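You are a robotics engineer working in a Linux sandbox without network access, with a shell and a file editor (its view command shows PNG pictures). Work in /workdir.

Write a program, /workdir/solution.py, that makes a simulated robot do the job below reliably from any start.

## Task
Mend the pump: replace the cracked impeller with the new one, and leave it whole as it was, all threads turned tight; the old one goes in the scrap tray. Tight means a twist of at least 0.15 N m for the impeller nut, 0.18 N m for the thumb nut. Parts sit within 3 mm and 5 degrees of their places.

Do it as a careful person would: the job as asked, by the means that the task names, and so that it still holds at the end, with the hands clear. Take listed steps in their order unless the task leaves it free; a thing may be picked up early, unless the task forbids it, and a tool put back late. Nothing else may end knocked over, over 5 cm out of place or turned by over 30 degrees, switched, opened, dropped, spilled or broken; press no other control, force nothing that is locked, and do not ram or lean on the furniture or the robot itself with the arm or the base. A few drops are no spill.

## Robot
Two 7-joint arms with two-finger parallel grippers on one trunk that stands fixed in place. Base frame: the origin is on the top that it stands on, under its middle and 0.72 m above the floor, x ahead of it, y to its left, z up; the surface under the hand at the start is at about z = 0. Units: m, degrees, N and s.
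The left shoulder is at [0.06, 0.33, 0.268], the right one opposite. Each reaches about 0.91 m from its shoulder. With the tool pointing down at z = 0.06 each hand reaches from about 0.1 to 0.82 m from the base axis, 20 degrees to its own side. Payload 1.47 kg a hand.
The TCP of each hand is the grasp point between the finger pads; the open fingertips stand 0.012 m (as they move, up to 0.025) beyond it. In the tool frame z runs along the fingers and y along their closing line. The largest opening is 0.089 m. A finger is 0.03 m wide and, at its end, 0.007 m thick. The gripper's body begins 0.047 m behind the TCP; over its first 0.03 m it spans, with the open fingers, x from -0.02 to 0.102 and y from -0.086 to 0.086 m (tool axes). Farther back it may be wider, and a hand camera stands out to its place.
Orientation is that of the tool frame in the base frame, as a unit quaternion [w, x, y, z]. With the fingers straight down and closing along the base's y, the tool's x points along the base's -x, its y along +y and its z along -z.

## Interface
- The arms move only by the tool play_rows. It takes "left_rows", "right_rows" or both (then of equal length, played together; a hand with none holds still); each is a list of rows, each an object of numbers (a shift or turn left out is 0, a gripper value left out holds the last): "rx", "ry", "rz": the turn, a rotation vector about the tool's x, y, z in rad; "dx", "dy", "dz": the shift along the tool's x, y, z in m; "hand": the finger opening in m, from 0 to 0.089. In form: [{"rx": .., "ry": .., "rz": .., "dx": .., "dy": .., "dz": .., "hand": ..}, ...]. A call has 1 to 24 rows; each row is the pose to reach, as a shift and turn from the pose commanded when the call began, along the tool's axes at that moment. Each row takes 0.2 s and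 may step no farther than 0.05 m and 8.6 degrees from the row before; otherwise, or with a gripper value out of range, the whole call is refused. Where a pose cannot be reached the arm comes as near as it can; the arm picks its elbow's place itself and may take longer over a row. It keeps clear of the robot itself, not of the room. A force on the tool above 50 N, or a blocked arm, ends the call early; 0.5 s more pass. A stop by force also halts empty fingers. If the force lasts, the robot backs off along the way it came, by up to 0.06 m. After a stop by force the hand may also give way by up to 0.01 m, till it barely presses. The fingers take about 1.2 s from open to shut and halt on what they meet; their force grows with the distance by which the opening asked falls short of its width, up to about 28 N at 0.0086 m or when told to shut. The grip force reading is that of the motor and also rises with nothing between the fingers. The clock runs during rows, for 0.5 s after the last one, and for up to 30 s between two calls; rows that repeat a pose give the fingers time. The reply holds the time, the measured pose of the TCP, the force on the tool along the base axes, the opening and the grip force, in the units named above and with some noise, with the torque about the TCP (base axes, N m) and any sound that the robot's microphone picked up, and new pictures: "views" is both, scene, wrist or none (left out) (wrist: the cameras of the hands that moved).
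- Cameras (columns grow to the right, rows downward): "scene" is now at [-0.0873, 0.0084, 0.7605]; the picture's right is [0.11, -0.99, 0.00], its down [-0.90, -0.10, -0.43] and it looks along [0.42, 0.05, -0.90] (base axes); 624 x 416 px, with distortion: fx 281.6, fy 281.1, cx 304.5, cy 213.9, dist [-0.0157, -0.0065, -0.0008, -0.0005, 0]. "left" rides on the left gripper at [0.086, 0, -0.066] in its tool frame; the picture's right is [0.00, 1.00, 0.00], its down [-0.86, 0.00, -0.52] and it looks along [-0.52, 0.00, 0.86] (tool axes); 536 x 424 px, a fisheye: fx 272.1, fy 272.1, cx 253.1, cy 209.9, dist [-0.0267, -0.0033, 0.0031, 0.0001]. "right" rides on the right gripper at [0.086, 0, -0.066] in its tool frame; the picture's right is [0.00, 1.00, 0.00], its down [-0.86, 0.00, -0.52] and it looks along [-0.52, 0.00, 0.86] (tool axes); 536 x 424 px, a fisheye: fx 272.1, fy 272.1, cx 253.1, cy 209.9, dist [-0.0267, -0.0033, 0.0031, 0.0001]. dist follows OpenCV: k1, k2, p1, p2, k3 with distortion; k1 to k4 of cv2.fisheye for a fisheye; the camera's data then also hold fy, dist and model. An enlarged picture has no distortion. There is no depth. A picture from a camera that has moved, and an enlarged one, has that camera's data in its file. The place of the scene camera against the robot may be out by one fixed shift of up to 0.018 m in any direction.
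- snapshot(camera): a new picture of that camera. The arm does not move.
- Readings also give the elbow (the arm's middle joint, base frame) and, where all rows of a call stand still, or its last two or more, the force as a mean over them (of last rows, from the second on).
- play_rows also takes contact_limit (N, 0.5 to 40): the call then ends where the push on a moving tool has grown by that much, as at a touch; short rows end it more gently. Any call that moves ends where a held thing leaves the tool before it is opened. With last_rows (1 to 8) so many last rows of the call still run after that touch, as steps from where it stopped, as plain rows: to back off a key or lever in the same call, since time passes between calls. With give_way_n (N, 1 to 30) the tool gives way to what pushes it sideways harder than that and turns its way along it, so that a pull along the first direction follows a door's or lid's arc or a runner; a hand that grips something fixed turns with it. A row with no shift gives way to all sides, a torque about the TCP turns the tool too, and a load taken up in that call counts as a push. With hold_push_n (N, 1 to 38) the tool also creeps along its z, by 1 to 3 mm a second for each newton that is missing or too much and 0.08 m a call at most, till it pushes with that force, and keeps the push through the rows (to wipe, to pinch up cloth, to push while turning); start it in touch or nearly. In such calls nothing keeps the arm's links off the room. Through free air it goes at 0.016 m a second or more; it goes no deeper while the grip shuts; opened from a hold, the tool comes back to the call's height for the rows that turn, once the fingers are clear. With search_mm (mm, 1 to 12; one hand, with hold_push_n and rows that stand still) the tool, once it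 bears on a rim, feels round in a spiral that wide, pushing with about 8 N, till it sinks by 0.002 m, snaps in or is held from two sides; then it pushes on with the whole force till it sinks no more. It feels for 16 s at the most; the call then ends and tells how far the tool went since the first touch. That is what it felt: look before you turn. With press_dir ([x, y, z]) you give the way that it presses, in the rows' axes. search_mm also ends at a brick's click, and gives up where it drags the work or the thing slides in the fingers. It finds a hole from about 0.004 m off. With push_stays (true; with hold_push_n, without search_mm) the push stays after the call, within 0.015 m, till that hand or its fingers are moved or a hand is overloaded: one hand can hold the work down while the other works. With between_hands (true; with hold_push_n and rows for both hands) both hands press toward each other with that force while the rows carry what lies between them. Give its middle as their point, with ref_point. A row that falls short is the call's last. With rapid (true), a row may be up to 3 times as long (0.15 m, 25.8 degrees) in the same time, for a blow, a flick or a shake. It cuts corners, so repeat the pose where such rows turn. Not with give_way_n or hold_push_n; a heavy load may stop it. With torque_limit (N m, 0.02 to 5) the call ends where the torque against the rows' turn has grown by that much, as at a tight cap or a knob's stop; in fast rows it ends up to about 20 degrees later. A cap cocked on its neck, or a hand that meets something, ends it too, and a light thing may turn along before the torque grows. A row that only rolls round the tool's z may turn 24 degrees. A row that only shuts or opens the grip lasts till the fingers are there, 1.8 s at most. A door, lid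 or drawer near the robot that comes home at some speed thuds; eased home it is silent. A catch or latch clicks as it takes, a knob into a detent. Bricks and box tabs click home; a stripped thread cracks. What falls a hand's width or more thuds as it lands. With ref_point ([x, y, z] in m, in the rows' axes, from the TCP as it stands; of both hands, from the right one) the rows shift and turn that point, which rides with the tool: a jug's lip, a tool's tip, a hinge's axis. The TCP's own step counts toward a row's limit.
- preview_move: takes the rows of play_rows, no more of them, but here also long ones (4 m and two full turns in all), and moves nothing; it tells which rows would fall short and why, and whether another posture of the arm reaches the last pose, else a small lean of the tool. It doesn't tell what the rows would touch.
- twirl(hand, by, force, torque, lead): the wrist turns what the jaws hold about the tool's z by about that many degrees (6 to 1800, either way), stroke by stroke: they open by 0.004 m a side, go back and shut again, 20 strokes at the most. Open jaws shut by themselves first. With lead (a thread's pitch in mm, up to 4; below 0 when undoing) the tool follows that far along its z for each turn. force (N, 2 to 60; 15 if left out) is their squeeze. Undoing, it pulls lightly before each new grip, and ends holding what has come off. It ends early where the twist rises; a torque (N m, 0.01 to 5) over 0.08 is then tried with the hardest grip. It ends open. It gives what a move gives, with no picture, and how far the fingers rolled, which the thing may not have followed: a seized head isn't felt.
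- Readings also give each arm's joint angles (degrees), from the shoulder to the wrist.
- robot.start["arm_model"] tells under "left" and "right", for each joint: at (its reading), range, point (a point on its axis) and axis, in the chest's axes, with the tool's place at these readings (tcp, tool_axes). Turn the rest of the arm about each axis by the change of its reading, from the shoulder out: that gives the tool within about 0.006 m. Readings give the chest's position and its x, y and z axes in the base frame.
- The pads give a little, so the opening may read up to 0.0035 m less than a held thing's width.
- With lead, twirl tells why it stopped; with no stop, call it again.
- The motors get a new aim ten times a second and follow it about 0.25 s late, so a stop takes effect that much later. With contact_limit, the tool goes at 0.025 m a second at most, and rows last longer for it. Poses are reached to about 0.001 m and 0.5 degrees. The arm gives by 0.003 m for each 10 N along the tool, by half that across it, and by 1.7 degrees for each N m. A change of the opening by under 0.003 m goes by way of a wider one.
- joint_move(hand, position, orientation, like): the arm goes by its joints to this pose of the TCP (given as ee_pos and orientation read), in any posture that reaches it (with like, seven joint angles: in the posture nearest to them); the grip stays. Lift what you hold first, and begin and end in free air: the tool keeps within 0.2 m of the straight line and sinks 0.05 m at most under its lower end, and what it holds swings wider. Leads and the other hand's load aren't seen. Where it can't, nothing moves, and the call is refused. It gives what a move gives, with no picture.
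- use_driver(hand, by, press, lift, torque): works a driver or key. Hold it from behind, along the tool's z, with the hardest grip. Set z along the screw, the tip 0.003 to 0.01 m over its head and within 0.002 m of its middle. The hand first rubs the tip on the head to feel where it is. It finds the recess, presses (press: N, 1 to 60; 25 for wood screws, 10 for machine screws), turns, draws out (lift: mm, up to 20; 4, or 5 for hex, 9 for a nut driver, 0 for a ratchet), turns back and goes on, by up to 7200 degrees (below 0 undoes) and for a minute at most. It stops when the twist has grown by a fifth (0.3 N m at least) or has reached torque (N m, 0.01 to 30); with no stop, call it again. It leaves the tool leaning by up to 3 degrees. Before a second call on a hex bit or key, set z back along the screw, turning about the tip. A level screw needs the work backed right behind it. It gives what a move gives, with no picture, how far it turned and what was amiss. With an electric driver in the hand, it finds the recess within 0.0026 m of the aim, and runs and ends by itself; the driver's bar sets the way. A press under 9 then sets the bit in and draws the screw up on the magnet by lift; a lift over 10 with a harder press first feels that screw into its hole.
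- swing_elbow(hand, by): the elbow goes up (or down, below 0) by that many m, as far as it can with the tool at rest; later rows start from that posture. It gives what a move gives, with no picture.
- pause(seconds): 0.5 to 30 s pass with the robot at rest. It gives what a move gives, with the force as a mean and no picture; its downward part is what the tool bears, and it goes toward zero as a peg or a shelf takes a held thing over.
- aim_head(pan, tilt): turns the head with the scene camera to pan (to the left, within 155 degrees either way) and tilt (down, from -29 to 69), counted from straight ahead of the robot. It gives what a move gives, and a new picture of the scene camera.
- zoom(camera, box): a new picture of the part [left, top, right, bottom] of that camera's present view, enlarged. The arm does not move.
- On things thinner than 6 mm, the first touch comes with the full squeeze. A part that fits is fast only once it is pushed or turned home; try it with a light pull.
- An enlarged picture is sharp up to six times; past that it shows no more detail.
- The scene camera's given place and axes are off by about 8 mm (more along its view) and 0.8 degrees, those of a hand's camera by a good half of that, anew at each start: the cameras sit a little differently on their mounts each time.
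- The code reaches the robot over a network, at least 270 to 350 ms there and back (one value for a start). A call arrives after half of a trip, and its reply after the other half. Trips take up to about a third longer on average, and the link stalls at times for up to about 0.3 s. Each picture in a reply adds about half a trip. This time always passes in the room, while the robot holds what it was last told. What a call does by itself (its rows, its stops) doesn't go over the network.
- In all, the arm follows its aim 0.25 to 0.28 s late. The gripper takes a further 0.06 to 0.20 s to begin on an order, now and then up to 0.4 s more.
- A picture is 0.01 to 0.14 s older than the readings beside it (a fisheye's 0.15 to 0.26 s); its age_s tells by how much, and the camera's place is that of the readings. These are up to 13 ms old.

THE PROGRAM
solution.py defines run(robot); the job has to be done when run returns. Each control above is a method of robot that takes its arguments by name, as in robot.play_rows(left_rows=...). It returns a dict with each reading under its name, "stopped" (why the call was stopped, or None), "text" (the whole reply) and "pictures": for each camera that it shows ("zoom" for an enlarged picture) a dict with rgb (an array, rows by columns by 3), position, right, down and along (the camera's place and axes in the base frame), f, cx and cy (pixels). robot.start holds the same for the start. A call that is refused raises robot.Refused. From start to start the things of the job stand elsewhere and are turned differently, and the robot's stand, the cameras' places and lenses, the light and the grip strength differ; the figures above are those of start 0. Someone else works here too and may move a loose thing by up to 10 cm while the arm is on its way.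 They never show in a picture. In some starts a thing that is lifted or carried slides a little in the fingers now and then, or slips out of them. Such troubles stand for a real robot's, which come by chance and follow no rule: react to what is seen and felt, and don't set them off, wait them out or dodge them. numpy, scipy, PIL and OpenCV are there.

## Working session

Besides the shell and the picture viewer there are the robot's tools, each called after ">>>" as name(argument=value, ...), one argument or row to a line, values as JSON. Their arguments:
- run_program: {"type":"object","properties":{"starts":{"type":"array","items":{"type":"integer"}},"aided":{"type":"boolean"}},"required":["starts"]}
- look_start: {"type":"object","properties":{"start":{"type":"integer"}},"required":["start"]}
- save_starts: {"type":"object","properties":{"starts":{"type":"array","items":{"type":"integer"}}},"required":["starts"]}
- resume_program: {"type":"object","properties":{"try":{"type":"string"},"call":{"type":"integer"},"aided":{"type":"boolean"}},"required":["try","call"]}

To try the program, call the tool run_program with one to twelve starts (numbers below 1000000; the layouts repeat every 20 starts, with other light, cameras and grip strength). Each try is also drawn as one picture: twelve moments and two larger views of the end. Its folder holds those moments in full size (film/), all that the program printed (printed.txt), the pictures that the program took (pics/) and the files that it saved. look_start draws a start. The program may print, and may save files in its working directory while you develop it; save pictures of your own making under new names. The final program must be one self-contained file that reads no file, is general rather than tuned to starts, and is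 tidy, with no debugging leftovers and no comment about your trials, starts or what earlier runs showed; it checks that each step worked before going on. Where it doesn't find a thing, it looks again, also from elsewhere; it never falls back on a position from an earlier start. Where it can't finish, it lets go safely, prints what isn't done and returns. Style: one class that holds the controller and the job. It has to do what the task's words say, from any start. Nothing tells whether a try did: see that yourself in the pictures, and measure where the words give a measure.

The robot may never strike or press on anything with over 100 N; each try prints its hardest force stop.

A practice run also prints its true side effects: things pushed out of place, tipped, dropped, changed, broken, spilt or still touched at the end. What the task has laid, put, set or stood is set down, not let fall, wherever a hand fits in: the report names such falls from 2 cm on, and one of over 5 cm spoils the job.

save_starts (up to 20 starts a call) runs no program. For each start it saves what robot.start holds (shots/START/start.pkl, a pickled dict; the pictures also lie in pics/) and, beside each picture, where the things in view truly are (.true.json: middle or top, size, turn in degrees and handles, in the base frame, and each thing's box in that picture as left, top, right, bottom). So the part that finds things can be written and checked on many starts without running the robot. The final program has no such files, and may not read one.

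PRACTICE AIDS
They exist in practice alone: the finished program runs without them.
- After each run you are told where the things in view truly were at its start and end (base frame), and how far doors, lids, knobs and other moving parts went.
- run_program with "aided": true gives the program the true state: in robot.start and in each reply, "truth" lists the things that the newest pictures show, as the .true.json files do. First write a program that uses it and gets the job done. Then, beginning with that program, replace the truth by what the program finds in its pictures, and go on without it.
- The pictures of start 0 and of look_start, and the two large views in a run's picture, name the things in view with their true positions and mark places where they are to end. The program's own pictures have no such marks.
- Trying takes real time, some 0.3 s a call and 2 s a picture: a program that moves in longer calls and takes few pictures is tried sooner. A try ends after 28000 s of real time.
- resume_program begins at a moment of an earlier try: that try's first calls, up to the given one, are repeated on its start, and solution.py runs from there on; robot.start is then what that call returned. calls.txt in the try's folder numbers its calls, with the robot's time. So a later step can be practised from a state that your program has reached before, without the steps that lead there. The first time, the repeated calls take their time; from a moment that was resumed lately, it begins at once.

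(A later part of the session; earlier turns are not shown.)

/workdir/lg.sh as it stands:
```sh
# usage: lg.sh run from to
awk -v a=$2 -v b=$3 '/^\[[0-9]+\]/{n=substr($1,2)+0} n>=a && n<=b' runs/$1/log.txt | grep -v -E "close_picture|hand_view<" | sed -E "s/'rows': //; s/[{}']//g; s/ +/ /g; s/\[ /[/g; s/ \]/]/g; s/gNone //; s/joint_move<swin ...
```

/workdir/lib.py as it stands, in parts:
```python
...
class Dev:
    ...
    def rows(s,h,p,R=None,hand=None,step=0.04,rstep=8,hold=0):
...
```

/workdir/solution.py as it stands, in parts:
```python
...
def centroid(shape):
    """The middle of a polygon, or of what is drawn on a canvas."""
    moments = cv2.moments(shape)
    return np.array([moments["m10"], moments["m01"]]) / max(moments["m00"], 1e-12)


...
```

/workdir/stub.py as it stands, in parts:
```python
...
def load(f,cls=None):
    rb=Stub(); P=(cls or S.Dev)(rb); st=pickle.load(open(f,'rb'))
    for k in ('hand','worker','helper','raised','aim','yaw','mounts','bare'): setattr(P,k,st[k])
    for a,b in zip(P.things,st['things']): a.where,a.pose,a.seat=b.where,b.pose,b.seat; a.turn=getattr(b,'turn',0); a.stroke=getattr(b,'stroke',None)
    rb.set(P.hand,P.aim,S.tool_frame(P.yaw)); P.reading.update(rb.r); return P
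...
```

```bash
cd /workdir && bash lg.sh 015_start13 308 340 150; echo; bash lg.sh 015_start19 330 341 150
```

```text
[308] 743 grasp<pick_up 1 g0 [0. 0. 0. -0.] r [359.1 150.3 26.7] yaw 18 F [-0.4,0.5,0.8] Tz -0.01 gap 27.4 
[309] 744 lift<back_off 2 [0. 0. -20. -0.] r [360. 149.5 47.2] yaw 18 F [-1.0,-0.4,0.2] Tz 0.02 gap 27.4 
[310] 746 JM<travel r [304.7 183.6 176.9] yaw 18 F [0.1,0.6,0.1] Tz -0.03 gap 27.4 q [61 21 4 97 -1 60 47] 
[311] 747 JM<travel r [189.8 212.1 207.] yaw 18 F [0.3,0.3,-0.2] Tz 0.0 gap 27.4 q [74 17 1 98 0 64 59] 
[312] 750 JM<travel r [189.6 213. 207.1] yaw 107 F [-0.6,-0.3,-1.0] Tz 0.02 gap 27.4 q [74 17 2 97 0 64 -29] 
 TRUE in hand [(thumb nut,array([-0.6,0. ,-17.1]),0)]
 FIT 34 thumb nut at [189.7 213.1 180.7] d [0.1 0.1 0.6] [70.4 0.2 0.8] q 0.87
[314] 752 line_up<start_thread 1 [0.7 -0.2 14. -0.] r [189.5 213.7 194.7] yaw 107 F [-0.2,-0.2,-0.3] Tz 0.01 gap 27.4 
[315] 754 lift<lower CL: 6,8 [0. 0. 23. -0.] r [189.8 212.9 178.4] yaw 107 F [-0.3,-0.6,-1.0] Tz 0.03 gap 27.4 stopped in row 7 (right hand): the forc
[316] 757 start_thread<screw_on TL: 0.1,9 [0. 0. 1.6 -180.] r [189.4 213.8 177.2] yaw -73 F [0.0,-0.8,0.0] Tz 0.01 gap 27.4 
[317] 758 lift<on_thread 1 [0. 0. -3. -0.] r [189.3 213.8 180.8] yaw -73 F [-1.1,0.5,-1.3] Tz 0.0 gap 27.4 
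[318] 759 lift<on_thread 1 [0. 0. -2. -0.] r [189.4 213.6 181.6] yaw -73 F [0.0,-0.4,-1.1] Tz -0.01 gap 27.4 
[319] 760 lift<on_thread 1 [0. 0. -2. -0.] r [189.2 213.6 183.9] yaw -73 F [-0.2,0.3,0.2] Tz 0.02 gap 27.4 
[320] 763 start_thread<screw_on 9 [0. 0. 0. 180.] r [189.2 214. 184.2] yaw 107 F [0.1,-0.1,-0.9] Tz 0.0 gap 27.4 
[321] 765 lift<lower CL: 6,5 [0. 0. 13.8 -0.] r [190. 212.8 178.5] yaw 106 F [-0.8,-1.1,0.3] Tz 0.02 gap 27.4 stopped in row 5 (right hand): the force
[322] 767 start_thread<screw_on TL: 0.1,9 [0. 0. 1.6 -180.] r [189.3 213.5 177.5] yaw -73 F [0.8,-0.1,-0.4] Tz 0.01 gap 27.4 
[323] 768 lift<on_thread 1 [0. 0. -3. -0.] r [188.9 213.4 180.] yaw -73 F [-0.9,-0.3,-0.3] Tz 0.0 gap 27.4 
[324] 769 lift<on_thread 1 [0. 0. -2. -0.] r [189.1 213.1 182.1] yaw -73 F [0.1,0.3,-0.4] Tz -0.03 gap 27.4 
[325] 770 lift<on_thread 1 [0. 0. -2. -0.] r [189. 214. 185.] yaw -73 F [-0.2,0.1,0.3] Tz 0.02 gap 27.4 
[326] 773 start_thread<screw_on 9 [0. 0. 0. 180.] r [188.7 213.9 184.8] yaw 106 F [0.6,0.3,0.1] Tz -0.03 gap 27.4 
[327] 775 lift<lower CL: 6,5 [0. 0. 13.9 -0.] r [189.5 213. 178.7] yaw 107 F [0.4,-1.5,0.6] Tz 0.01 gap 27.4 stopped in row 5 (right hand): the force 
[328] 778 start_thread<screw_on TL: 0.1,9 [0. 0. 1.6 -180.] r [189.3 213.5 177.3] yaw -73 F [0.7,1.1,-0.4] Tz 0.04 gap 27.4 
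[329] 779 lift<on_thread 1 [0. 0. -3. -0.] r [189.4 214.3 180.5] yaw -73 F [-0.4,0.0,0.0] Tz -0.05 gap 27.4 
[330] 780 lift<on_thread 1 [0. 0. -2. -0.] r [189.4 214. 182.5] yaw -73 F [-0.4,-0.9,-0.4] Tz 0.03 gap 27.4 
[331] 781 lift<on_thread 1 [0. 0. -2. -0.] r [189.2 213.9 184.3] yaw -73 F [0.2,0.0,-0.9] Tz -0.02 gap 27.4 
[332] 784 start_thread<screw_on 9 [0. 0. 0. 180.] r [190. 213.7 183.6] yaw 107 F [0.7,-0.7,-0.9] Tz 0.01 gap 27.4 
[333] 785 lift<lower CL: 6,5 [0. 0. 14.1 -0.] r [190.1 213.3 178.2] yaw 106 F [1.0,-0.1,-1.2] Tz -0.01 gap 27.4 stopped in row 5 (right hand): the for
[334] 788 start_thread<screw_on TL: 0.1,9 [0. 0. 1.6 -180.] r [189.4 212.8 177.2] yaw -73 F [1.3,-0.4,-0.6] Tz 0.01 gap 27.4 
[335] 789 lift<on_thread 1 [0. 0. -3. -0.] r [189.2 213.4 181.] yaw -73 F [0.5,-0.4,-1.3] Tz -0.02 gap 27.4 
[336] 790 lift<on_thread 1 [0. 0. -2. -0.] r [189.1 213.2 182.8] yaw -73 F [0.7,0.2,-1.2] Tz 0.01 gap 27.4 
[337] 791 lift<on_thread 1 [0. 0. -2. -0.] r [189.3 212.9 185.6] yaw -73 F [-0.3,0.4,-0.3] Tz 0.01 gap 27.4 
[338] 794 start_thread<screw_on 9 [0. 0. 0. 180.] r [189.6 213.1 184.8] yaw 106 F [-0.9,-0.7,-1.1] Tz -0.01 gap 27.4 
Trouble in fit the far thumb nut: the far thumb nut does not start on its thread
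[339] 796 lift<back_off 2 [0. 0. -25. -0.] r [189.8 213.4 209.4] yaw 106 F [0.3,-0.2,0.1] Tz 0.03 gap 27.4 
[340] 799 JM<travel r [360.5 150. 166.8] yaw -2 F [0.7,0.1,-0.7] Tz 0.01 gap 27.4 q [58 21 0 99 0 59 59] 

[330] 776 grasp<pick_up 2 g0.043 [0.2 0.5 0. -0.] r [398.4 130.8 87.] yaw 24 F [0.4,0.4,-0.2] Tz -0.04 gap 43.2 
[331] 779 lift<lower CL: 5,12 [0. 0. 60. -0.] r [399.2 130.3 26.4] yaw 24 F [0.5,0.4,0.1] Tz 0.03 gap 43.2 
[332] 781 grasp<pick_up 1 g0 [0. 0. 0. -0.] r [399.5 130.3 26.3] yaw 24 F [-0.2,0.4,0.7] Tz 0.01 gap 28.0 
[333] 782 lift<back_off 2 [0. 0. -20. -0.] r [398.7 130.4 46.7] yaw 24 F [0.4,-0.2,-0.9] Tz -0.03 gap 28.0 
[334] 784 JM<travel r [399.5 130.1 257.5] yaw 24 F [0.0,0.5,-0.8] Tz -0.01 gap 28.0 q [51 19 2 87 0 73 30] 
[335] 787 JM<travel r [305.2 229.7 256.9] yaw 153 F [0.3,-1.2,-1.5] Tz 0.05 gap 28.0 q [64 28 2 74 -1 77 -86] 
[336] 789 JM<travel r [239.1 262.6 206.5] yaw -137 F [0.3,0.2,-0.7] Tz 0.0 gap 28.0 q [70 30 3 78 -1 70 -149] 
 TRUE in hand [(thumb nut,array([-0.1,0.4,-16.5]),0)]
 FIT 37 thumb nut at [238.9 264. 180.] d [-0.2 1.4 0.5] [75.6 -0.3 1.1] q 0.88
[338] 791 line_up<start_thread 1 [1.4 -1.2 14. -0.] r [239.2 261.2 193.7] yaw -137 F [-0.5,0.4,0.1] Tz -0.01 gap 28.0 
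[339] 793 lift<lower CL: 6,8 [0. 0. 23. -0.] r [239.7 262.3 174.] yaw -137 F [1.6,1.3,4.2] Tz 0.01 gap 28.0 
Trouble in fit the far thumb nut: the far thumb nut did not meet its thread
[340] 795 lift<back_off 3 [0. 0. -40. -0.] r [238.2 262.2 209.4] yaw -137 F [0.6,-0.7,-0.1] Tz 0.0 gap 28.0 
[341] 797 JM<travel r [400. 69.5 167.] yaw -160 F [-0.2,0.4,-0.8] Tz 0.01 gap 28.0 q [51 13 -2 110 0 56 -150] 
```

```bash
cd /workdir && grep -E "^\[(315|321)\]" runs/015_start13/log.txt; echo; for s in 0 6 9 10 13 15 16 19; do echo "== $s"; grep -A1 "line_up<start_thread" runs/015_start$s/log.txt | grep lower | sed -E "s/move<lift<lower \{'contact_limit': 6, 'rows': //; s/ +/ /g" | cut -c1-135; done
```

```text
[315] 754 move<lift<lower {'contact_limit': 6, 'rows': '8 gNone [ 0.  0. 23. -0.]'} r [189.8 212.9 178.4] yaw 107 F [-0.3, -0.6, -1.0] Tz 0.03 gap 27.4 stopped in row 7 (right hand): the force on the tool changed by as much as was asked; the commanded pose now lies on the row's line, as far along as the tool got 
[321] 765 move<lift<lower {'contact_limit': 6, 'rows': '5 gNone [ 0.   0.  13.8 -0. ]'} r [190.  212.8 178.5] yaw 106 F [-0.8, -1.1, 0.3] Tz 0.02 gap 27.4 stopped in row 5 (right hand): the force on the tool changed by as much as was asked; the commanded pose now lies on the row's line, as far along as the tool got 

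== 0
[207] 496 '8 gNone [ 0. 0. 23. -0.]'} r [169.7 113.2 143.9] yaw -134 F [0.3, 1.0, 1.6] Tz 0.0 gap 24.8 stopped in row 8 (right hand): t
[335] 795 '8 gNone [ 0. 0. 23. -0.]'} r [124.9 68.4 174.6] yaw -130 F [-0.3, -0.4, -0.1] Tz 0.0 gap 26.7 stopped in row 8 (right hand):
== 6
[246] 572 '8 gNone [ 0. 0. 23. -0.]'} r [240.9 113.6 144. ] yaw -142 F [1.5, 0.5, 0.6] Tz -0.06 gap 24.4 stopped in row 8 (right hand):
[513] 1166 '8 gNone [ 0. 0. 23. -0.]'} r [197. 70.1 180.4] yaw -139 F [0.0, -1.5, -0.6] Tz 0.01 gap 27.3 stopped in row 7 (right hand):
[573] 1287 '8 gNone [ 0. 0. 23. -0.]'} r [197.1 69.9 174.3] yaw -139 F [0.2, 0.2, -0.6] Tz 0.03 gap 27.6 stopped in row 8 (right hand):
[612] 1391 '8 gNone [ 0. 0. 23. -0.]'} r [285. 158.3 179.3] yaw -145 F [-0.3, -2.1, -0.3] Tz -0.03 gap 26.5 stopped in row 7 (right han
== 9
[210] 498 '8 gNone [ 0. 0. 23. -0.]'} r [240.1 183.6 144. ] yaw -139 F [0.2, 0.0, 0.3] Tz -0.02 gap 23.9 stopped in row 8 (right hand):
[265] 640 '8 gNone [ 0. 0. 23. -0.]'} r [196.1 139.8 173.8] yaw -136 F [0.8, 1.3, 1.2] Tz 0.02 gap 27.6 stopped in row 8 (right hand): 
[305] 747 '8 gNone [ 0. 0. 23. -0.]'} r [285.6 229.4 178.8] yaw -142 F [0.1, -1.8, -0.7] Tz -0.01 gap 28.1 stopped in row 7 (right hand
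== 10
[236] 533 '8 gNone [ 0. 0. 23. -0.]'} r [240.5 200.3 143.9] yaw -139 F [-0.4, -0.8, -0.1] Tz -0.01 gap 24.3 stopped in row 8 (right han
[290] 669 '8 gNone [ 0. 0. 23. -0.]'} r [239.8 136.8 174.4] yaw -141 F [-0.4, -0.6, -0.3] Tz -0.03 gap 27.3 stopped in row 8 (right han
[331] 778 '8 gNone [ 0. 0. 23. -0.]'} r [240.3 263.1 174.8] yaw -137 F [1.1, 0.5, 0.1] Tz 0.03 gap 27.7 stopped in row 8 (right hand): 
== 13
[217] 504 '8 gNone [ 0. 0. 23. -0.]'} r [190. 150.2 143.9] yaw -135 F [1.8, 0.0, 0.6] Tz -0.02 gap 23.9 stopped in row 8 (right hand): 
[273] 641 '8 gNone [ 0. 0. 23. -0.]'} r [190.6 87.5 174.6] yaw -138 F [-0.3, 0.0, 0.2] Tz -0.04 gap 28.0 stopped in row 8 (right hand):
[315] 754 '8 gNone [ 0. 0. 23. -0.]'} r [189.8 212.9 178.4] yaw 107 F [-0.3, -0.6, -1.0] Tz 0.03 gap 27.4 stopped in row 7 (right hand)
[373] 858 '8 gNone [ 0. 0. 23. -0.]'} r [190. 212.8 175.2] yaw 107 F [-0.5, -0.5, 1.5] Tz 0.02 gap 26.6 stopped in row 8 (right hand): 
== 15
[356] 761 '8 gNone [ 0. 0. 23. -0.]'} l [ 218.6 -206.4 148.4] yaw 76 F [0.1, 1.0, -0.2] Tz 0.01 gap 24.7 stopped in row 7 (left hand): 
[456] 979 '8 gNone [ 0. 0. 23. -0.]'} l [ 174.5 -160.7 178.8] yaw 73 F [0.0, 0.3, -1.0] Tz 0.02 gap 27.1 stopped in row 7 (left hand): 
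[502] 1101 '8 gNone [ 0. 0. 23. -0.]'} l [ 264. -248.5 174.2] yaw 79 F [2.4, -0.4, 0.3] Tz 0.0 gap 27.7 stopped in row 8 (left hand): t
== 16
[211] 495 '8 gNone [ 0. 0. 23. -0.]'} r [168.9 112.5 143.4] yaw -134 F [-0.2, 0.1, 1.3] Tz 0.02 gap 24.6 stopped in row 8 (right hand):
[269] 631 '8 gNone [ 0. 0. 23. -0.]'} r [125.4 69. 174.8] yaw -129 F [-0.2, 0.0, 1.2] Tz -0.05 gap 27.2 stopped in row 8 (right hand): 
[311] 744 '8 gNone [ 0. 0. 23. -0.]'} r [214.5 158.1 174.7] yaw -138 F [-0.3, 0.2, 1.0] Tz 0.01 gap 27.7 stopped in row 8 (right hand):
== 19
[209] 480 '8 gNone [ 0. 0. 23. -0.]'} r [240.2 200.3 143.6] yaw -139 F [0.4, -1.0, 0.2] Tz 0.0 gap 24.9 stopped in row 8 (right hand): 
[281] 648 '8 gNone [ 0. 0. 23. -0.]'} r [240.9 137.4 179.3] yaw -141 F [-1.0, 0.0, 0.5] Tz 0.0 gap 28.0 stopped in row 7 (right hand): 
[339] 793 '8 gNone [ 0. 0. 23. -0.]'} r [239.7 262.3 174. ] yaw -137 F [1.6, 1.3, 4.2] Tz 0.01 gap 28.0 
[358] 829 '8 gNone [ 0. 0. 23. -0.]'} r [239.5 262.5 173.8] yaw -137 F [2.2, 1.1, 0.5] Tz -0.06 gap 27.2 stopped in row 8 (right hand):
```

```bash
cd /workdir && bash lg.sh 015_start6 510 524 150; echo; bash lg.sh 015_start13 368 398 150
```

```text
[510] 1162 JM<travel r [195.7 69.5 207.4] yaw -139 F [0.0,-1.2,0.0] Tz 0.03 gap 27.3 q [72 -7 0 129 0 58 -149] 
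 TRUE in hand [(thumb nut,array([0.3,-0.5,-17.4]),0)]
 FIT 43 thumb nut at [195.8 69.8 178.9] d [0.1 0.3 -1.5] [137. 0.2 0.4] q 0.82
[512] 1164 line_up<start_thread 1 [-1.7 -0.1 14. -0.] r [196.8 70.1 193.4] yaw -139 F [0.1,-0.2,-0.9] Tz 0.0 gap 27.3 
[513] 1166 lift<lower CL: 6,8 [0. 0. 23. -0.] r [197. 70.1 180.4] yaw -139 F [0.0,-1.5,-0.6] Tz 0.01 gap 27.3 stopped in row 7 (right hand): the force
[514] 1170 start_thread<screw_on TL: 0.1,14 [0. 0. 2. -300.] r [196.2 69.5 179.7] yaw -79 F [-1.1,-3.8,3.8] Tz 0.04 gap 27.3 
[515] 1171 lift<on_thread 1 [0. 0. -3. -0.] r [196.2 70.9 181.7] yaw -79 F [-0.9,0.2,-0.3] Tz -0.02 gap 27.3 
[516] 1172 lift<on_thread 1 [0. 0. -2. -0.] r [196.3 70.1 183.5] yaw -79 F [0.6,1.1,-0.4] Tz 0.04 gap 27.3 
[517] 1173 lift<on_thread 1 [0. 0. -2. -0.] r [196. 70.4 185.2] yaw -79 F [0.0,0.0,-2.2] Tz 0.01 gap 27.3 
[518] 1176 start_thread<screw_on 14 [0. 0. 0. 300.] r [196.1 70.4 184.8] yaw -139 F [0.1,-0.4,0.0] Tz 0.04 gap 27.3 
[519] 1178 lift<lower CL: 6,6 [0. 0. 15.4 -0.] r [197. 70.1 180.7] yaw -139 F [-0.5,-0.3,1.2] Tz 0.0 gap 27.3 stopped in row 4 (right hand): the force
[520] 1182 start_thread<screw_on TL: 0.1,14 [0. 0. 2. -300.] r [196.2 69.8 179.8] yaw -79 F [-0.9,-3.2,2.0] Tz 0.02 gap 27.3 
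[521] 1183 lift<on_thread 1 [0. 0. -3. -0.] r [195.9 70.7 181.] yaw -79 F [0.2,0.3,-0.9] Tz -0.01 gap 27.3 
[522] 1184 lift<on_thread 1 [0. 0. -2. -0.] r [196. 70.6 183.4] yaw -79 F [-1.0,-0.3,-1.0] Tz 0.01 gap 27.3 
[523] 1185 lift<on_thread 1 [0. 0. -2. -0.] r [197.1 70. 185.6] yaw -79 F [0.7,0.4,-1.1] Tz 0.0 gap 27.3 
[524] 1189 start_thread<screw_on 14 [0. 0. 0. 300.] r [196.3 70.7 186.4] yaw -139 F [1.1,-0.2,0.2] Tz 0.01 gap 26.6 

[368] 850 JM<travel r [305.8 182.7 176.7] yaw 18 F [0.1,0.3,-0.4] Tz -0.02 gap 26.6 q [61 21 3 97 -1 61 47] 
[369] 851 JM<travel r [190.2 212.3 207.] yaw 18 F [0.2,0.3,-1.2] Tz 0.01 gap 26.6 q [75 17 1 97 0 64 58] 
[370] 854 JM<travel r [190.2 213. 206.8] yaw 107 F [-0.3,0.1,-0.2] Tz 0.0 gap 26.6 q [71 18 5 97 -1 64 -28] 
 TRUE in hand [(thumb nut,array([-0.2,0. ,-17.8]),0)]
 FIT 40 thumb nut at [189.9 212.9 179.6] d [-0.3 -0.1 -0.2] [30.6 0.2 0.3] q 0.86
[372] 855 line_up<start_thread 1 [-0.2 0.3 14. -0.] r [190.2 212.1 193.6] yaw 107 F [0.0,-0.3,-1.2] Tz 0.02 gap 26.6 
[373] 858 lift<lower CL: 6,8 [0. 0. 23. -0.] r [190. 212.8 175.2] yaw 107 F [-0.5,-0.5,1.5] Tz 0.02 gap 26.6 stopped in row 8 (right hand): the force 
[374] 861 start_thread<screw_on TL: 0.1,9 [0. 0. 1.6 -180.] r [189.9 213.3 174.5] yaw -74 F [-1.4,1.4,0.6] Tz 0.02 gap 26.6 
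[375] 862 lift<on_thread 1 [0. 0. -3. -0.] r [189.9 213.3 174.5] yaw -74 F [-0.3,6.1,-5.1] Tz -0.01 gap 26.6 
[376] 863 lift<on_thread 1 [0. 0. -2. -0.] r [190. 213.3 174.6] yaw -74 F [-0.5,7.2,-8.5] Tz -0.01 gap 26.6 
[377] 865 screw_on<install 1 g0.039 [0. 0. 0. -0.] r [190. 213.3 174.5] yaw -74 F [0.4,-1.2,0.5] Tz -0.02 gap 39.2 
[378] 866 JM<screw_on r [190. 212.7 174.4] yaw -73 F [-0.1,-0.4,-0.1] Tz -0.04 gap 39.2 q [75 19 1 100 0 59 150] 
[379] 869 screw_on<install 10 g0.039 [0. 0. 0. 180.] r [190.2 213.3 174.7] yaw 107 F [-0.2,-0.8,0.3] Tz 0.0 gap 39.2 
[380] 872 screw_on<install TL: 0.08,10 g0.023 [0. 0. 0.6 -180.] r [190.1 212.8 174.3] yaw -73 F [-0.6,-0.9,-0.2] Tz 0.0 gap 26.8 
[381] 876 screw_on<install 10 g0.039 [0. 0. 0. 180.] r [190.6 213.4 173.] yaw 107 F [-0.5,-0.7,0.3] Tz 0.0 gap 38.7 
[382] 879 screw_on<install TL: 0.08,10 g0.023 [0. 0. 0.6 -180.] r [190. 212.7 172.7] yaw -74 F [2.2,0.9,0.1] Tz 0.04 gap 26.8 
[383] 882 screw_on<install 10 g0.039 [0. 0. 0. 180.] r [189.1 213.1 173.] yaw 107 F [0.0,-0.3,0.9] Tz -0.01 gap 38.5 
[384] 886 screw_on<install TL: 0.08,10 g0.023 [0. 0. 0.6 -180.] r [190.2 212.6 172.6] yaw -73 F [2.2,-0.1,0.0] Tz 0.0 gap 26.7 
[385] 889 screw_on<install 10 g0.039 [0. 0. 0. 180.] r [188.7 213.1 172.5] yaw 107 F [-0.4,-0.1,0.2] Tz -0.02 gap 38.3 
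[386] 892 screw_on<install TL: 0.08,10 g0.023 [0. 0. 0.6 -180.] r [190.1 212.7 171.9] yaw -73 F [1.1,0.1,-0.3] Tz -0.01 gap 26.8 
[387] 895 screw_on<install 10 g0.039 [0. 0. 0. 180.] r [189.6 212.9 171.9] yaw 107 F [0.0,0.4,0.6] Tz -0.01 gap 38.0 
[388] 899 screw_on<install TL: 0.08,10 g0.023 [0. 0. 0.6 -180.] r [189.9 213.2 171.] yaw -73 F [0.7,-0.4,-0.1] Tz -0.01 gap 26.6 
[389] 902 screw_on<install 10 g0.039 [0. 0. 0. 180.] r [190.2 212.7 171.] yaw 107 F [-0.1,0.1,-0.2] Tz -0.02 gap 38.2 
[390] 905 screw_on<install TL: 0.08,10 g0.023 [0. 0. 0.6 -180.] r [189.9 213.2 171.5] yaw -73 F [0.1,1.8,1.3] Tz 0.03 gap 26.8 
[391] 908 screw_on<install 10 g0.039 [0. 0. 0. 180.] r [189.5 212.7 170.8] yaw 107 F [-0.5,0.1,0.9] Tz 0.0 gap 38.5 
[392] 912 screw_on<install TL: 0.08,10 g0.023 [0. 0. 0.6 -180.] r [189.9 213.2 170.8] yaw -74 F [-0.4,3.0,-0.1] Tz 0.02 gap 26.7 
[393] 915 screw_on<install 10 g0.039 [0. 0. 0. 180.] r [189.3 212.9 169.7] yaw 107 F [0.1,0.2,0.3] Tz 0.0 gap 38.9 
[394] 918 screw_on<install TL: 0.08,10 g0.023 [0. 0. 0.6 -180.] r [190. 212.9 170.3] yaw -73 F [0.3,3.8,-0.6] Tz 0.0 gap 27.2 
[395] 921 screw_on<install 10 g0.039 [0. 0. 0. 180.] r [191. 212.2 169.5] yaw 107 F [-0.2,0.0,-0.3] Tz 0.01 gap 38.8 
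[396] 924 screw_on<install TL: 0.08,10 g0.023 [0. 0. 0.6 -180.] r [190. 213.5 169.7] yaw -73 F [0.6,3.2,1.2] Tz 0.0 gap 27.0 
[397] 928 screw_on<install 10 g0.039 [0. 0. 0. 180.] r [190.2 212. 169.5] yaw 107 F [0.4,-0.4,0.3] Tz 0.03 gap 38.7 
[398] 931 screw_on<install TL: 0.08,10 g0.023 [0. 0. 0.6 -180.] r [190. 213.8 168.8] yaw -74 F [-0.3,4.2,0.3] Tz 0.0 gap 26.7 
```

```bash
cd /workdir && bash lg.sh 015_start0 370 536 150 | grep -v -E "^\[[0-9]+\] [0-9]+ JM<travel" | sed -E 's/: the force on the tool.*//' | cut -c1-140; grep LIE runs/015_start0/log.txt | sed -E 's/array//g; s/ +/ /g' | cut -c1-170 | head -8
```

```text
[370] 896 grasp<pick_up 1 g0 [0. 0. 0. -0.] r [380.3 172. 27.] yaw 128 F [0.1,0.2,0.7] Tz -0.01 gap 27.5 
[371] 898 lift<back_off 2 [0. 0. -20. -0.] r [378.9 171.1 46.7] yaw 128 F [0.1,-0.1,-0.2] Tz 0.02 gap 27.5 
[374] 902 feel<check_hold<swing_to r [380.3 171.5 156.8] yaw 128 F [0.0,0.3,0.0] Tz -0.02 gap 0.2 
Trouble in fit the far thumb nut: the far thumb nut is no longer between the fingers
[375] 904 lift<back_off 1 g0.045 [0. 0. 0. -0.] r [380.3 171.5 156.8] yaw 128 F [-0.8,0.4,0.5] Tz 0.05 gap 44.9 
[377] 906 hands_for<inspect 1 g0.07 [0. 0. 0. -0.] r [380.3 171.5 156.8] yaw 128 F [-0.6,-0.5,-0.6] Tz -0.01 gap 69.7 
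 LIE 0 thumb nut 4 foot [341.3 82.2 16.7] lean 102 head -126 q 0.82 [([0.17,0.113,0.12],0),([0.335,0.074,0.014],90),([0.125,0.069,0.149],0)]
[397] 940 grasp<rescue 1 g0.047 [0. 0. 0. -0.] r [331.2 79.8 78.5] yaw 122 F [-0.5,0.0,0.7] Tz 0.02 gap 47.0 
[398] 943 lift<lower CL: 5,10 [0. 0. 48. -0.] r [331.3 79.5 30.9] yaw 122 F [-0.2,1.1,0.1] Tz 0.04 gap 47.0 
[399] 945 grasp<rescue 1 g0 [0. 0. 0. -0.] r [331.3 79.2 30.9] yaw 122 F [0.6,0.6,-0.1] Tz 0.0 gap 19.2 
[400] 947 lift<draw_out CL: 14,6 [0. 0. -30. -0.] r [331.2 79.2 60.8] yaw 122 F [0.5,0.5,-0.7] Tz -0.03 gap 19.2 
[401] 948 lift<back_off 2 [0. 0. -20. -0.] r [331.5 78.6 80.] yaw 122 F [-0.1,-0.4,-0.2] Tz 0.02 gap 19.2 
[403] 953 lift<lower CL: 4,13 [0. 0. 62. -0.] r [379.8 170.2 31.] yaw 132 F [-0.9,1.0,0.0] Tz 0.0 gap 19.2 stopped in row 12 (right hand): t
[404] 956 lift<set_down 4 g0.0372 [0. 0. -60. -0.] r [380.8 170.3 91.] yaw 132 F [0.3,-0.8,-0.9] Tz -0.01 gap 36.8 
[405] 957 lift<back_off 1 g0.045 [0. 0. 0. -0.] r [380.9 170.8 91.4] yaw 132 F [-1.0,-0.1,-0.5] Tz 0.0 gap 44.7 
[407] 959 hands_for<inspect 1 g0.07 [0. 0. 0. -0.] r [380.9 170.8 91.4] yaw 132 F [0.2,-0.7,0.4] Tz 0.05 gap 69.7 
 LIE 1 thumb nut 4 foot [396.2 167.5 15.4] lean 98 head -150 q 0.84 [([0.17,0.113,0.12],0),([0.387,0.162,0.014],90),([0.125,0.069,0.149],0)]
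[421] 985 grasp<rescue 1 g0.047 [0. 0. 0. -0.] r [387.3 162.3 77.4] yaw 167 F [0.3,0.6,-0.7] Tz 0.04 gap 46.8 
[422] 988 lift<lower CL: 5,10 [0. 0. 48. -0.] r [386.5 162.6 30.6] yaw 167 F [0.0,-0.8,0.7] Tz 0.01 gap 46.8 
[423] 990 grasp<rescue 1 g0 [0. 0. 0. -0.] r [386.4 162.3 30.4] yaw 167 F [0.3,0.0,0.1] Tz -0.02 gap 27.3 
[424] 992 lift<draw_out CL: 14,6 [0. 0. -30. -0.] r [386.9 162.1 60.1] yaw 167 F [-0.3,0.2,-0.5] Tz -0.01 gap 27.3 
[425] 993 lift<back_off 2 [0. 0. -20. -0.] r [386.3 160.8 79.5] yaw 167 F [0.4,0.3,-0.3] Tz 0.01 gap 27.3 
[427] 998 lift<lower CL: 4,13 [0. 0. 62. -0.] r [380.8 170.2 30.4] yaw 133 F [-0.8,0.9,0.5] Tz 0.0 gap 27.3 stopped in row 12 (right hand): 
[428] 1000 lift<set_down 4 g0.0453 [0. 0. -60. -0.] r [379.6 169.3 91.5] yaw 133 F [0.1,-1.3,-0.6] Tz 0.01 gap 45.3 
[430] 1003 hands_for<inspect 1 g0.07 [0. 0. 0. -0.] r [379.6 169.4 91.3] yaw 132 F [0.1,0.8,-0.7] Tz -0.03 gap 70.6 
 LIE 2 thumb nut 4 foot [392.4 172.7 13.2] lean 88 head -171 q 0.85 [([0.17,0.113,0.12],0),([0.382,0.171,0.014],90),([0.125,0.069,0.149],0)]
[444] 1028 grasp<rescue 1 g0.047 [0. 0. 0. -0.] r [381.8 170.7 77.5] yaw -177 F [0.5,-0.2,0.2] Tz 0.03 gap 47.3 
[445] 1031 lift<lower CL: 5,10 [0. 0. 48. -0.] r [380.6 171.4 29.4] yaw -177 F [0.3,0.3,-0.5] Tz 0.0 gap 47.3 
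[446] 1032 centre<grasp 1 [-0.5 -0.3 0. -0.] r [381.3 171.3 29.4] yaw -177 F [0.2,0.3,0.5] Tz 0.01 gap 47.3 
[447] 1034 grasp<rescue 1 g0 [0. 0. 0. -0.] r [381.2 171.3 29.4] yaw -177 F [-0.4,0.3,0.0] Tz 0.02 gap 26.8 
[448] 1036 lift<draw_out CL: 14,6 [0. 0. -30. -0.] r [381.9 171. 59.5] yaw -177 F [-0.2,0.2,-0.1] Tz 0.0 gap 26.8 
[449] 1037 lift<back_off 2 [0. 0. -20. -0.] r [382.9 170.9 79.4] yaw -177 F [0.7,-1.0,-0.2] Tz 0.01 gap 26.8 
[453] 1046 lay_down<rescue 12 [0. 0. 0. -0. 70.] r [100. -109.7 97.9] yaw 154 F [-0.3,0.1,-0.2] Tz -0.02 gap 26.8 
[454] 1049 lift<lower CL: 4,17 [-78. 0. 28.4 -0.] r [100.8 -112.8 76.8] yaw 153 F [1.4,-0.5,-1.4] Tz 0.02 gap 26.8 stopped in row 6 (right h
Trouble in fit the far thumb nut: the far thumb nut did not come down on a free surface
[455] 1051 lift<back_off 5 [77.8 0. -29.5 -0.] r [101. -112.9 160.2] yaw 153 F [0.8,-0.1,-1.4] Tz 0.0 gap 26.8 [hardest press of base,trunk 
[456] 1054 back_off<attempt 12 [0. 0. 0. -0. -69.2] r [101.2 -112.2 159.8] yaw 154 F [-0.7,-0.2,-0.2] Tz -0.01 gap 26.8 [hardest press of ba
[457] 1058 lift<back_off 12 [0. 0. -170. -0.] r [100.8 -110.1 329.6] yaw 154 F [-0.2,-1.0,-0.1] Tz 0.01 gap 26.8 [hardest press of base,trun
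[460] 1065 lift<lower CL: 4,13 [0. 0. 62. -0.] r [319.5 -249.6 30.7] yaw 152 F [-0.1,0.2,0.8] Tz 0.0 gap 26.8 stopped in row 12 (right hand)
[461] 1067 lift<set_down 4 g0.0448 [0. 0. -60. -0.] r [320.4 -249.2 90.2] yaw 152 F [-0.1,-0.2,-0.1] Tz -0.01 gap 45.4 [hardest press of bas
[463] 1070 hands_for<inspect 1 g0.07 [0. 0. 0. -0.] r [320.6 -249.2 89.9] yaw 152 F [-0.1,0.2,-0.6] Tz 0.01 gap 70.1 [hardest press of base,
 LIE 3 thumb nut 4 foot [328.3 -253.5 13.3] lean 88 head 152 q 0.84 [([0.17,0.113,0.12],0),([0.319,-0.25,0.014],90),([0.125,0.069,0.149],0)]
[477] 1096 grasp<rescue 1 g0.047 [0. 0. 0. -0.] r [318.6 -248.6 77.8] yaw 152 F [0.8,0.7,0.8] Tz 0.02 gap 47.1 [hardest press of base,trunk 
[478] 1099 lift<lower CL: 5,10 [0. 0. 48. -0.] r [318.9 -249.2 30.2] yaw 152 F [0.0,0.1,-0.7] Tz 0.02 gap 47.1 [hardest press of base,trunk 
[479] 1100 centre<grasp 1 [0.4 0.4 0. -0.] r [318.9 -247.5 29.3] yaw 152 F [-0.2,-0.2,1.1] Tz -0.01 gap 47.1 [hardest press of base,trunk or
[480] 1102 centre<grasp 1 [-0.1 -0.5 0. -0.] r [317.9 -247.7 29.3] yaw 152 F [-0.4,-0.8,0.3] Tz 0.01 gap 47.1 [hardest press of base,trunk o
[481] 1103 centre<grasp 1 [-0.6 -0.1 0. -0.] r [317.8 -248.7 30.5] yaw 152 F [0.5,-0.6,-1.3] Tz -0.01 gap 47.1 [hardest press of base,trunk 
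[482] 1104 grasp<rescue 1 g0 [0. 0. 0. -0.] r [317.8 -248.7 30.4] yaw 152 F [0.0,-0.1,-0.4] Tz 0.02 gap 26.9 [hardest press of base,trunk or
[483] 1106 lift<draw_out CL: 14,6 [0. 0. -30. -0.] r [318.7 -249.1 61.1] yaw 152 F [0.2,-0.2,0.2] Tz 0.03 gap 26.9 [hardest press of base,tr
[484] 1108 lift<back_off 2 [0. 0. -20. -0.] r [318.9 -248.7 81.2] yaw 152 F [0.6,0.5,-0.4] Tz -0.04 gap 26.9 [hardest press of base,trunk or
[487] 1113 feel<check_hold<swing_to r [200.3 -110. 98.2] yaw 132 F [0.5,0.5,0.4] Tz -0.02 gap 0.0 [hardest press of base,trunk or arm so far
Trouble in fit the far thumb nut: the far thumb nut is no longer between the fingers
[488] 1115 lift<back_off 2 g0.045 [0. 0. -10. -0.] r [200. -110.3 107.7] yaw 132 F [-0.5,-0.7,0.0] Tz 0.01 gap 44.8 [hardest press of base,t
[490] 1117 hands_for<inspect 1 g0.07 [0. 0. 0. -0.] r [200. -110.3 107.5] yaw 132 F [-0.7,0.1,0.9] Tz 0.01 gap 70.3 [hardest press of base,t
 LIE 4 thumb nut 4 foot [292.8 -146.5 15.5] lean 93 head 159 q 0.79 [([0.17,0.113,0.12],0),([0.283,-0.144,0.014],90),([0.125,0.069,0.149],0)
[506] 1146 grasp<rescue 1 g0.047 [0. 0. 0. -0.] r [282.5 -142.9 78.5] yaw 160 F [-0.1,-0.5,-0.6] Tz 0.01 gap 46.8 [hardest press of base,tru
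[507] 1148 lift<lower CL: 5,10 [0. 0. 48. -0.] r [283.2 -142.9 30.7] yaw 160 F [0.1,-1.0,0.7] Tz -0.02 gap 46.8 [hardest press of base,trunk
[508] 1150 grasp<rescue 1 g0 [0. 0. 0. -0.] r [283. -143.1 30.4] yaw 160 F [-0.2,0.9,0.3] Tz -0.01 gap 30.0 [hardest press of base,trunk or 
[509] 1152 lift<draw_out CL: 14,6 [0. 0. -30. -0.] r [283.5 -142.6 60.2] yaw 160 F [-0.3,1.4,-1.6] Tz 0.01 gap 29.7 [hardest press of base,t
[510] 1154 lift<back_off 2 [0. 0. -20. -0.] r [282.9 -142.2 80.9] yaw 160 F [0.0,0.1,-1.7] Tz -0.02 gap 29.7 [hardest press of base,trunk or
[514] 1162 lay_down<rescue 12 [0. 0. 0. -0. 70.] r [199.6 -110. 98.5] yaw 133 F [0.4,0.5,-1.7] Tz -0.02 gap 29.7 [hardest press of base,trun
[515] 1166 lift<lower CL: 4,17 [-78. 0. 28.4 -0.] r [200.6 -110.4 23.6] yaw 132 F [-0.3,-0.5,0.4] Tz -0.02 gap 29.7 stopped in row 17 (right
[516] 1168 lift<set_down 4 g0.0477 [56.4 0. -20.5 -0.] r [200. -110.3 83.2] yaw 132 F [-0.8,0.2,-0.2] Tz 0.01 gap 47.7 [hardest press of bas
[517] 1170 lift<back_off 4 [71.8 0. -26.1 -0.] r [199.7 -108.7 161.2] yaw 132 F [-0.7,0.2,-0.1] Tz 0.06 gap 47.7 [hardest press of base,trun
[518] 1173 back_off<set_down 12 [0. 0. 0. -0. -70.] r [200.7 -109.3 159.3] yaw 132 F [0.5,-0.5,-0.5] Tz 0.0 gap 47.7 [hardest press of base,
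[520] 1175 hands_for<inspect 1 g0.07 [0. 0. 0. -0.] r [200.9 -110.2 159.5] yaw 132 F [-0.7,0.3,0.9] Tz -0.02 gap 69.4 [hardest press of base
 LIE 5 thumb nut 4 foot [199. -92.4 13.7] lean 88 head -123 q 0.88 [([0.17,0.113,0.12],0),([0.192,-0.102,0.01],0),([0.125,0.069,0.149],0)]
Trouble in fit the far thumb nut: the far thumb nut lies where no hand fits in
[535] 1202 lift<back_off 1 [0. 0. -10. -0.] r [168.8 -107.6 252.2] yaw -165 F [-0.3,0.3,-0.3] Tz -0.02 gap 69.4 [hardest press of base,trunk
 LIE 0 thumb nut 4 foot [341.3 82.2 16.7] lean 102 head -126 q 0.82 [([0.17, 0.113, 0.12], 0), ([0.335, 0.074, 0.014], 90), ([0.125, 0.069, 0.149], 0)]
 LIE 1 thumb nut 4 foot [396.2 167.5 15.4] lean 98 head -150 q 0.84 [([0.17, 0.113, 0.12], 0), ([0.387, 0.162, 0.014], 90), ([0.125, 0.069, 0.149], 0)]
 LIE 2 thumb nut 4 foot [392.4 172.7 13.2] lean 88 head -171 q 0.85 [([0.17, 0.113, 0.12], 0), ([0.382, 0.171, 0.014], 90), ([0.125, 0.069, 0.149], 0)]
 LIE 3 thumb nut 4 foot [ 328.3 -253.5 13.3] lean 88 head 152 q 0.84 [([0.17, 0.113, 0.12], 0), ([0.319, -0.25, 0.014], 90), ([0.125, 0.069, 0.149], 0)]
 LIE 4 thumb nut 4 foot [ 292.8 -146.5 15.5] lean 93 head 159 q 0.79 [([0.17, 0.113, 0.12], 0), ([0.283, -0.144, 0.014], 90), ([0.125, 0.069, 0.149], 0)]
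 LIE 5 thumb nut 4 foot [199. -92.4 13.7] lean 88 head -123 q 0.88 [([0.17, 0.113, 0.12], 0), ([0.192, -0.102, 0.01], 0), ([0.125, 0.069, 0.149], 0)]
 LIE 6 thumb nut 4 foot [183.8 -96.1 14.1] lean 89 head -30 q 0.88 [([0.17, 0.113, 0.12], 0), ([0.192, -0.102, 0.01], 0), ([0.125, 0.069, 0.149], 0)]
 LIE 7 thumb nut 4 foot [ 202.4 -107. 14.3] lean 89 head 150 q 0.88 [([0.17, 0.113, 0.12], 0), ([0.192, -0.102, 0.01], 0), ([0.125, 0.069, 0.149], 0)]
```

```bash
cd /workdir && grep -h -o "hardest press[^']*" runs/015_start*/log.txt | sort | uniq -c; grep -l "hardest press" runs/015_start*/log.txt; grep -E "^\[45[0-4]\]" runs/015_start0/log.txt | cut -c1-400
cat > t8.py <<'E'
import pickle,sys,cv2,numpy as np
from types import SimpleNamespace as N
import solution as S
def lies(d):
    for shape,vs,foot,axes,q,truth in pickle.load(open('runs/%s/lies.pkl'%d,'rb')):
        seen=[]
        for v,c in vs:
            v['rgb']=cv2.imdecode(v['jpg'],1); seen.append(N(view=v,contour=c,pixel=S.centroid(c[:,None])))
        yield shape,seen,foot,axes,q,truth
if __name__=='__main__':
    L=list(lies(sys.argv[1])); rows=[]
    for i in sys.argv[2:]:
        shape,seen,*_=L[int(i)]; row=[]
        for p in seen:
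            r=int(np.ptp(p.contour,axis=0).max()*.75); im=cv2.getRectSubPix(p.view['rgb'],(2*r,2*r),tuple(map(float,p.pixel))); im=cv2.resize(im,(240,240),interpolation=cv2.INTER_CUBIC)
            cv2.polylines(im,[np.int32((p.contour-p.pixel)*120/r+120)],True,(255,0,255)); row.append(im)
        rows.append(np.hstack(row+[np.zeros((240,240,3),np.uint8)]*(4-len(row))))
    cv2.imwrite('pics/m.png',np.vstack(rows)[...,::-1])
E
python3 t8.py 015_start0 1 3 4 5
```

```text
    135 hardest press of base, trunk or arm so far: 57 N
runs/015_start0/log.txt
[450] 1039 joint_move<swing_to<travel  r [382.1 170.9 150.2] yaw -177 F [0.8, 0.0, -0.8] Tz 0.0 gap 26.8 q [  54   28    3   92   -1   59 -124]  
[451] 1042 joint_move<swing_to<travel  r [  99.9 -110.2  149.1] yaw -177 F [0.2, 0.5, -2.2] Tz 0.01 gap 26.8 q [  79  -49    0  169    0   60 -103]  
[452] 1043 joint_move<swing_to<travel  r [ 100.2 -110.2   97.5] yaw 154 F [-0.8, 0.8, -0.9] Tz -0.01 gap 26.8 q [ 79 -41   0 174   0  47 -75]  
[453] 1046 move<lay_down<rescue {'rows': '12 gNone [ 0.  0.  0. -0. 70.]'} r [ 100.  -109.7   97.9] yaw 154 F [-0.3, 0.1, -0.2] Tz -0.02 gap 26.8  
[454] 1049 move<lift<lower {'contact_limit': 4, 'rows': '17 gNone [-78.    0.   28.4  -0. ]'} r [ 100.8 -112.8   76.8] yaw 153 F [1.4, -0.5, -1.4] Tz 0.02 gap 26.8 stopped in row 6 (right hand): the arm was blocked (forearm on something outside); the commanded pose is now the measured one ['the right forearm leant on something, up to 58 N', 'hardest press of base, trunk or arm so far: 57 N', 'stop
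```

View /workdir/pics/m.png

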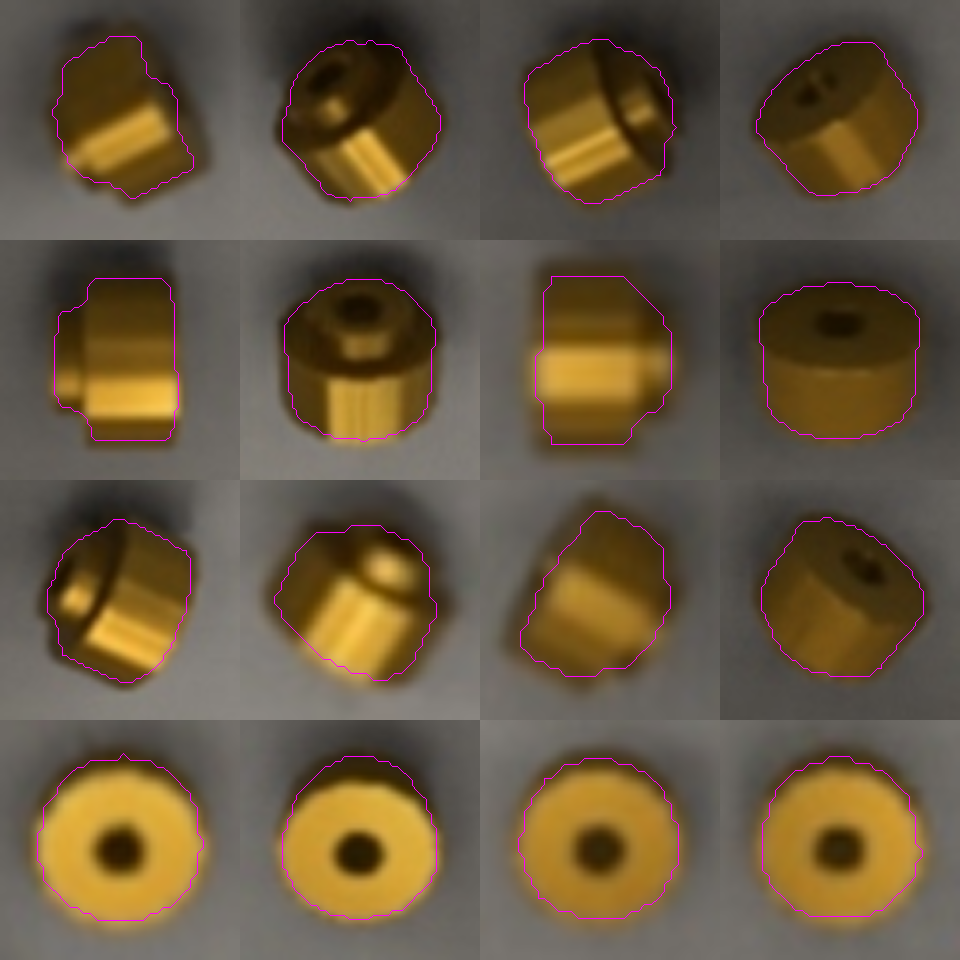

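```bash
cd /workdir && ls runs/015_start0 runs/015_start0/film | head -60 | tr '\n' ' '; echo; sed -n 452,456p runs/015_start0/calls.txt | cut -c1-400; grep -n "def ik" -A32 lib.py; grep -n "def fk" -A16 lib.py
```

```text
runs/015_start0: calls.txt cwd.txt film film.png fits.pkl lies.pkl log.txt map_031.png map_179.png map_630.png pics printed.txt solution.py state_000.pkl state_005.pkl state_027.pkl state_031.pkl state_072.pkl state_111.pkl state_126.pkl state_165.pkl state_179.pkl state_194.pkl state_234.pkl state_252.pkl state_361.pkl state_630.pkl  runs/015_start0/film: 00_0s.png 01_26s.png 02_83s.png 03_138s.png 04_203s.png 05_322s.png 06_452s.png 07_692s.png 08_817s.png 09_955s.png 10_1184s.png 11_1376s.png 
452 1043.1 s joint_move
453 1046.3 s play_rows
454 1049.1 s play_rows
455 1051.0 s play_rows
456 1054.3 s play_rows
88:def ik(m,p,R):
89-    sh=m['point'][0]; head=np.degrees(np.arctan2(p[1]-sh[1],p[0]-sh[0])); sg=m['axis'][0][2]
90-    yaw=np.degrees(np.arctan2(R[1,0],R[0,0]))
91-    q0=np.array([sg*head,0,0,60,0,60,sg*((head-yaw+180)%360-180)])
92-    def f(q):
93-        a,B,_=fk(m,q); return np.r_[(a-p)*10,Rot.from_matrix(B@R.T).as_rotvec(),q[2]*1e-2]
94-    return least_squares(f,q0).x
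95-def jm(d,h,p,R):
96-    q=ik(d.model[h],np.array(p),R); print('like',q)
97-    r=d.call('joint_move',hand=h,position=[float(x) for x in p],orientation=R2quat(R),like=[float(x) for x in q]); d.show(h); return r
98-def ray(pic,uv):
99-    uv=np.atleast_2d(uv).astype(float); fy=pic.get('fy',pic['f']); K=np.array([[pic['f'],0,pic['cx']],[0,fy,pic['cy']],[0,0,1]])
100-    if pic.get('model')=='fisheye': ab=cv2.fisheye.undistortPoints(uv[:,None],K,np.array(pic['dist']))[:,0]
101-    else: ab=cv2.undistortPoints(uv[:,None],K,np.array(pic.get('dist',[0]*5),float))[:,0]
102-    return ab[:,:1]*pic['right']+ab[:,1:]*pic['down']+pic['along']
103-def onz(pic,uv,z):
104-    r=ray(pic,uv); return pic['position']+r*((z-pic['position'][2])/r[:,2:])
105-def ortho(pic,c,half,res,z,yaw=0):
106-    g=np.arange(-half,half+res/2,res); X,Y=np.meshgrid(g,-g); a=np.radians(yaw)
107-    P=np.stack([c[0]+X*np.cos(a)-Y*np.sin(a),c[1]+X*np.sin(a)+Y*np.cos(a),X*0+z],-1)
108-    uv=project(pic,P.reshape(-1,3)).reshape(*X.shape,2).astype(np.float32)
109-    return cv2.remap(pic['rgb'],uv,None,cv2.INTER_LINEAR)
110-import json
111-def loadpic(f):
112-    p={k:(np.array(v) if isinstance(v,list) else v) for k,v in json.load(open(f[:-4]+'.json')).items()}
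113-    p['rgb']=cv2.imread(f)[:,:,::-1].copy(); return p
114-
115-import sys
116-def tolog():
117-    sys.stdout=open('log.txt','w',buffering=1)
118-class Arm:
119-    """tracks commanded pose, tool down"""
120-    def __init__(s,d,h): s.d=d; s.h=h; s.sync(True)
81:def fk(m,q,chest=np.array([0,0,.268])):
82-    R=np.eye(3); t=np.zeros(3); pts=[]
83-    for a,p,q0,qq in zip(m['axis'],m['point'],m['at'],q):
84-        a=np.array(a)/np.linalg.norm(a); p=np.array(p); pts.append(R@p+t+chest)
85-        Rj=Rot.from_rotvec(a*np.radians(qq-q0)).as_matrix()
86-        t=t+R@(p-Rj@p); R=R@Rj
87-    return R@m['tcp']+t+chest, R@np.array(m['tool_axes']).T, pts
88-def ik(m,p,R):
89-    sh=m['point'][0]; head=np.degrees(np.arctan2(p[1]-sh[1],p[0]-sh[0])); sg=m['axis'][0][2]
90-    yaw=np.degrees(np.arctan2(R[1,0],R[0,0]))
91-    q0=np.array([sg*head,0,0,60,0,60,sg*((head-yaw+180)%360-180)])
92-    def f(q):
93-        a,B,_=fk(m,q); return np.r_[(a-p)*10,Rot.from_matrix(B@R.T).as_rotvec(),q[2]*1e-2]
94-    return least_squares(f,q0).x
95-def jm(d,h,p,R):
96-    q=ik(d.model[h],np.array(p),R); print('like',q)
97-    r=d.call('joint_move',hand=h,position=[float(x) for x in p],orientation=R2quat(R),like=[float(x) for x in q]); d.show(h); return r
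```

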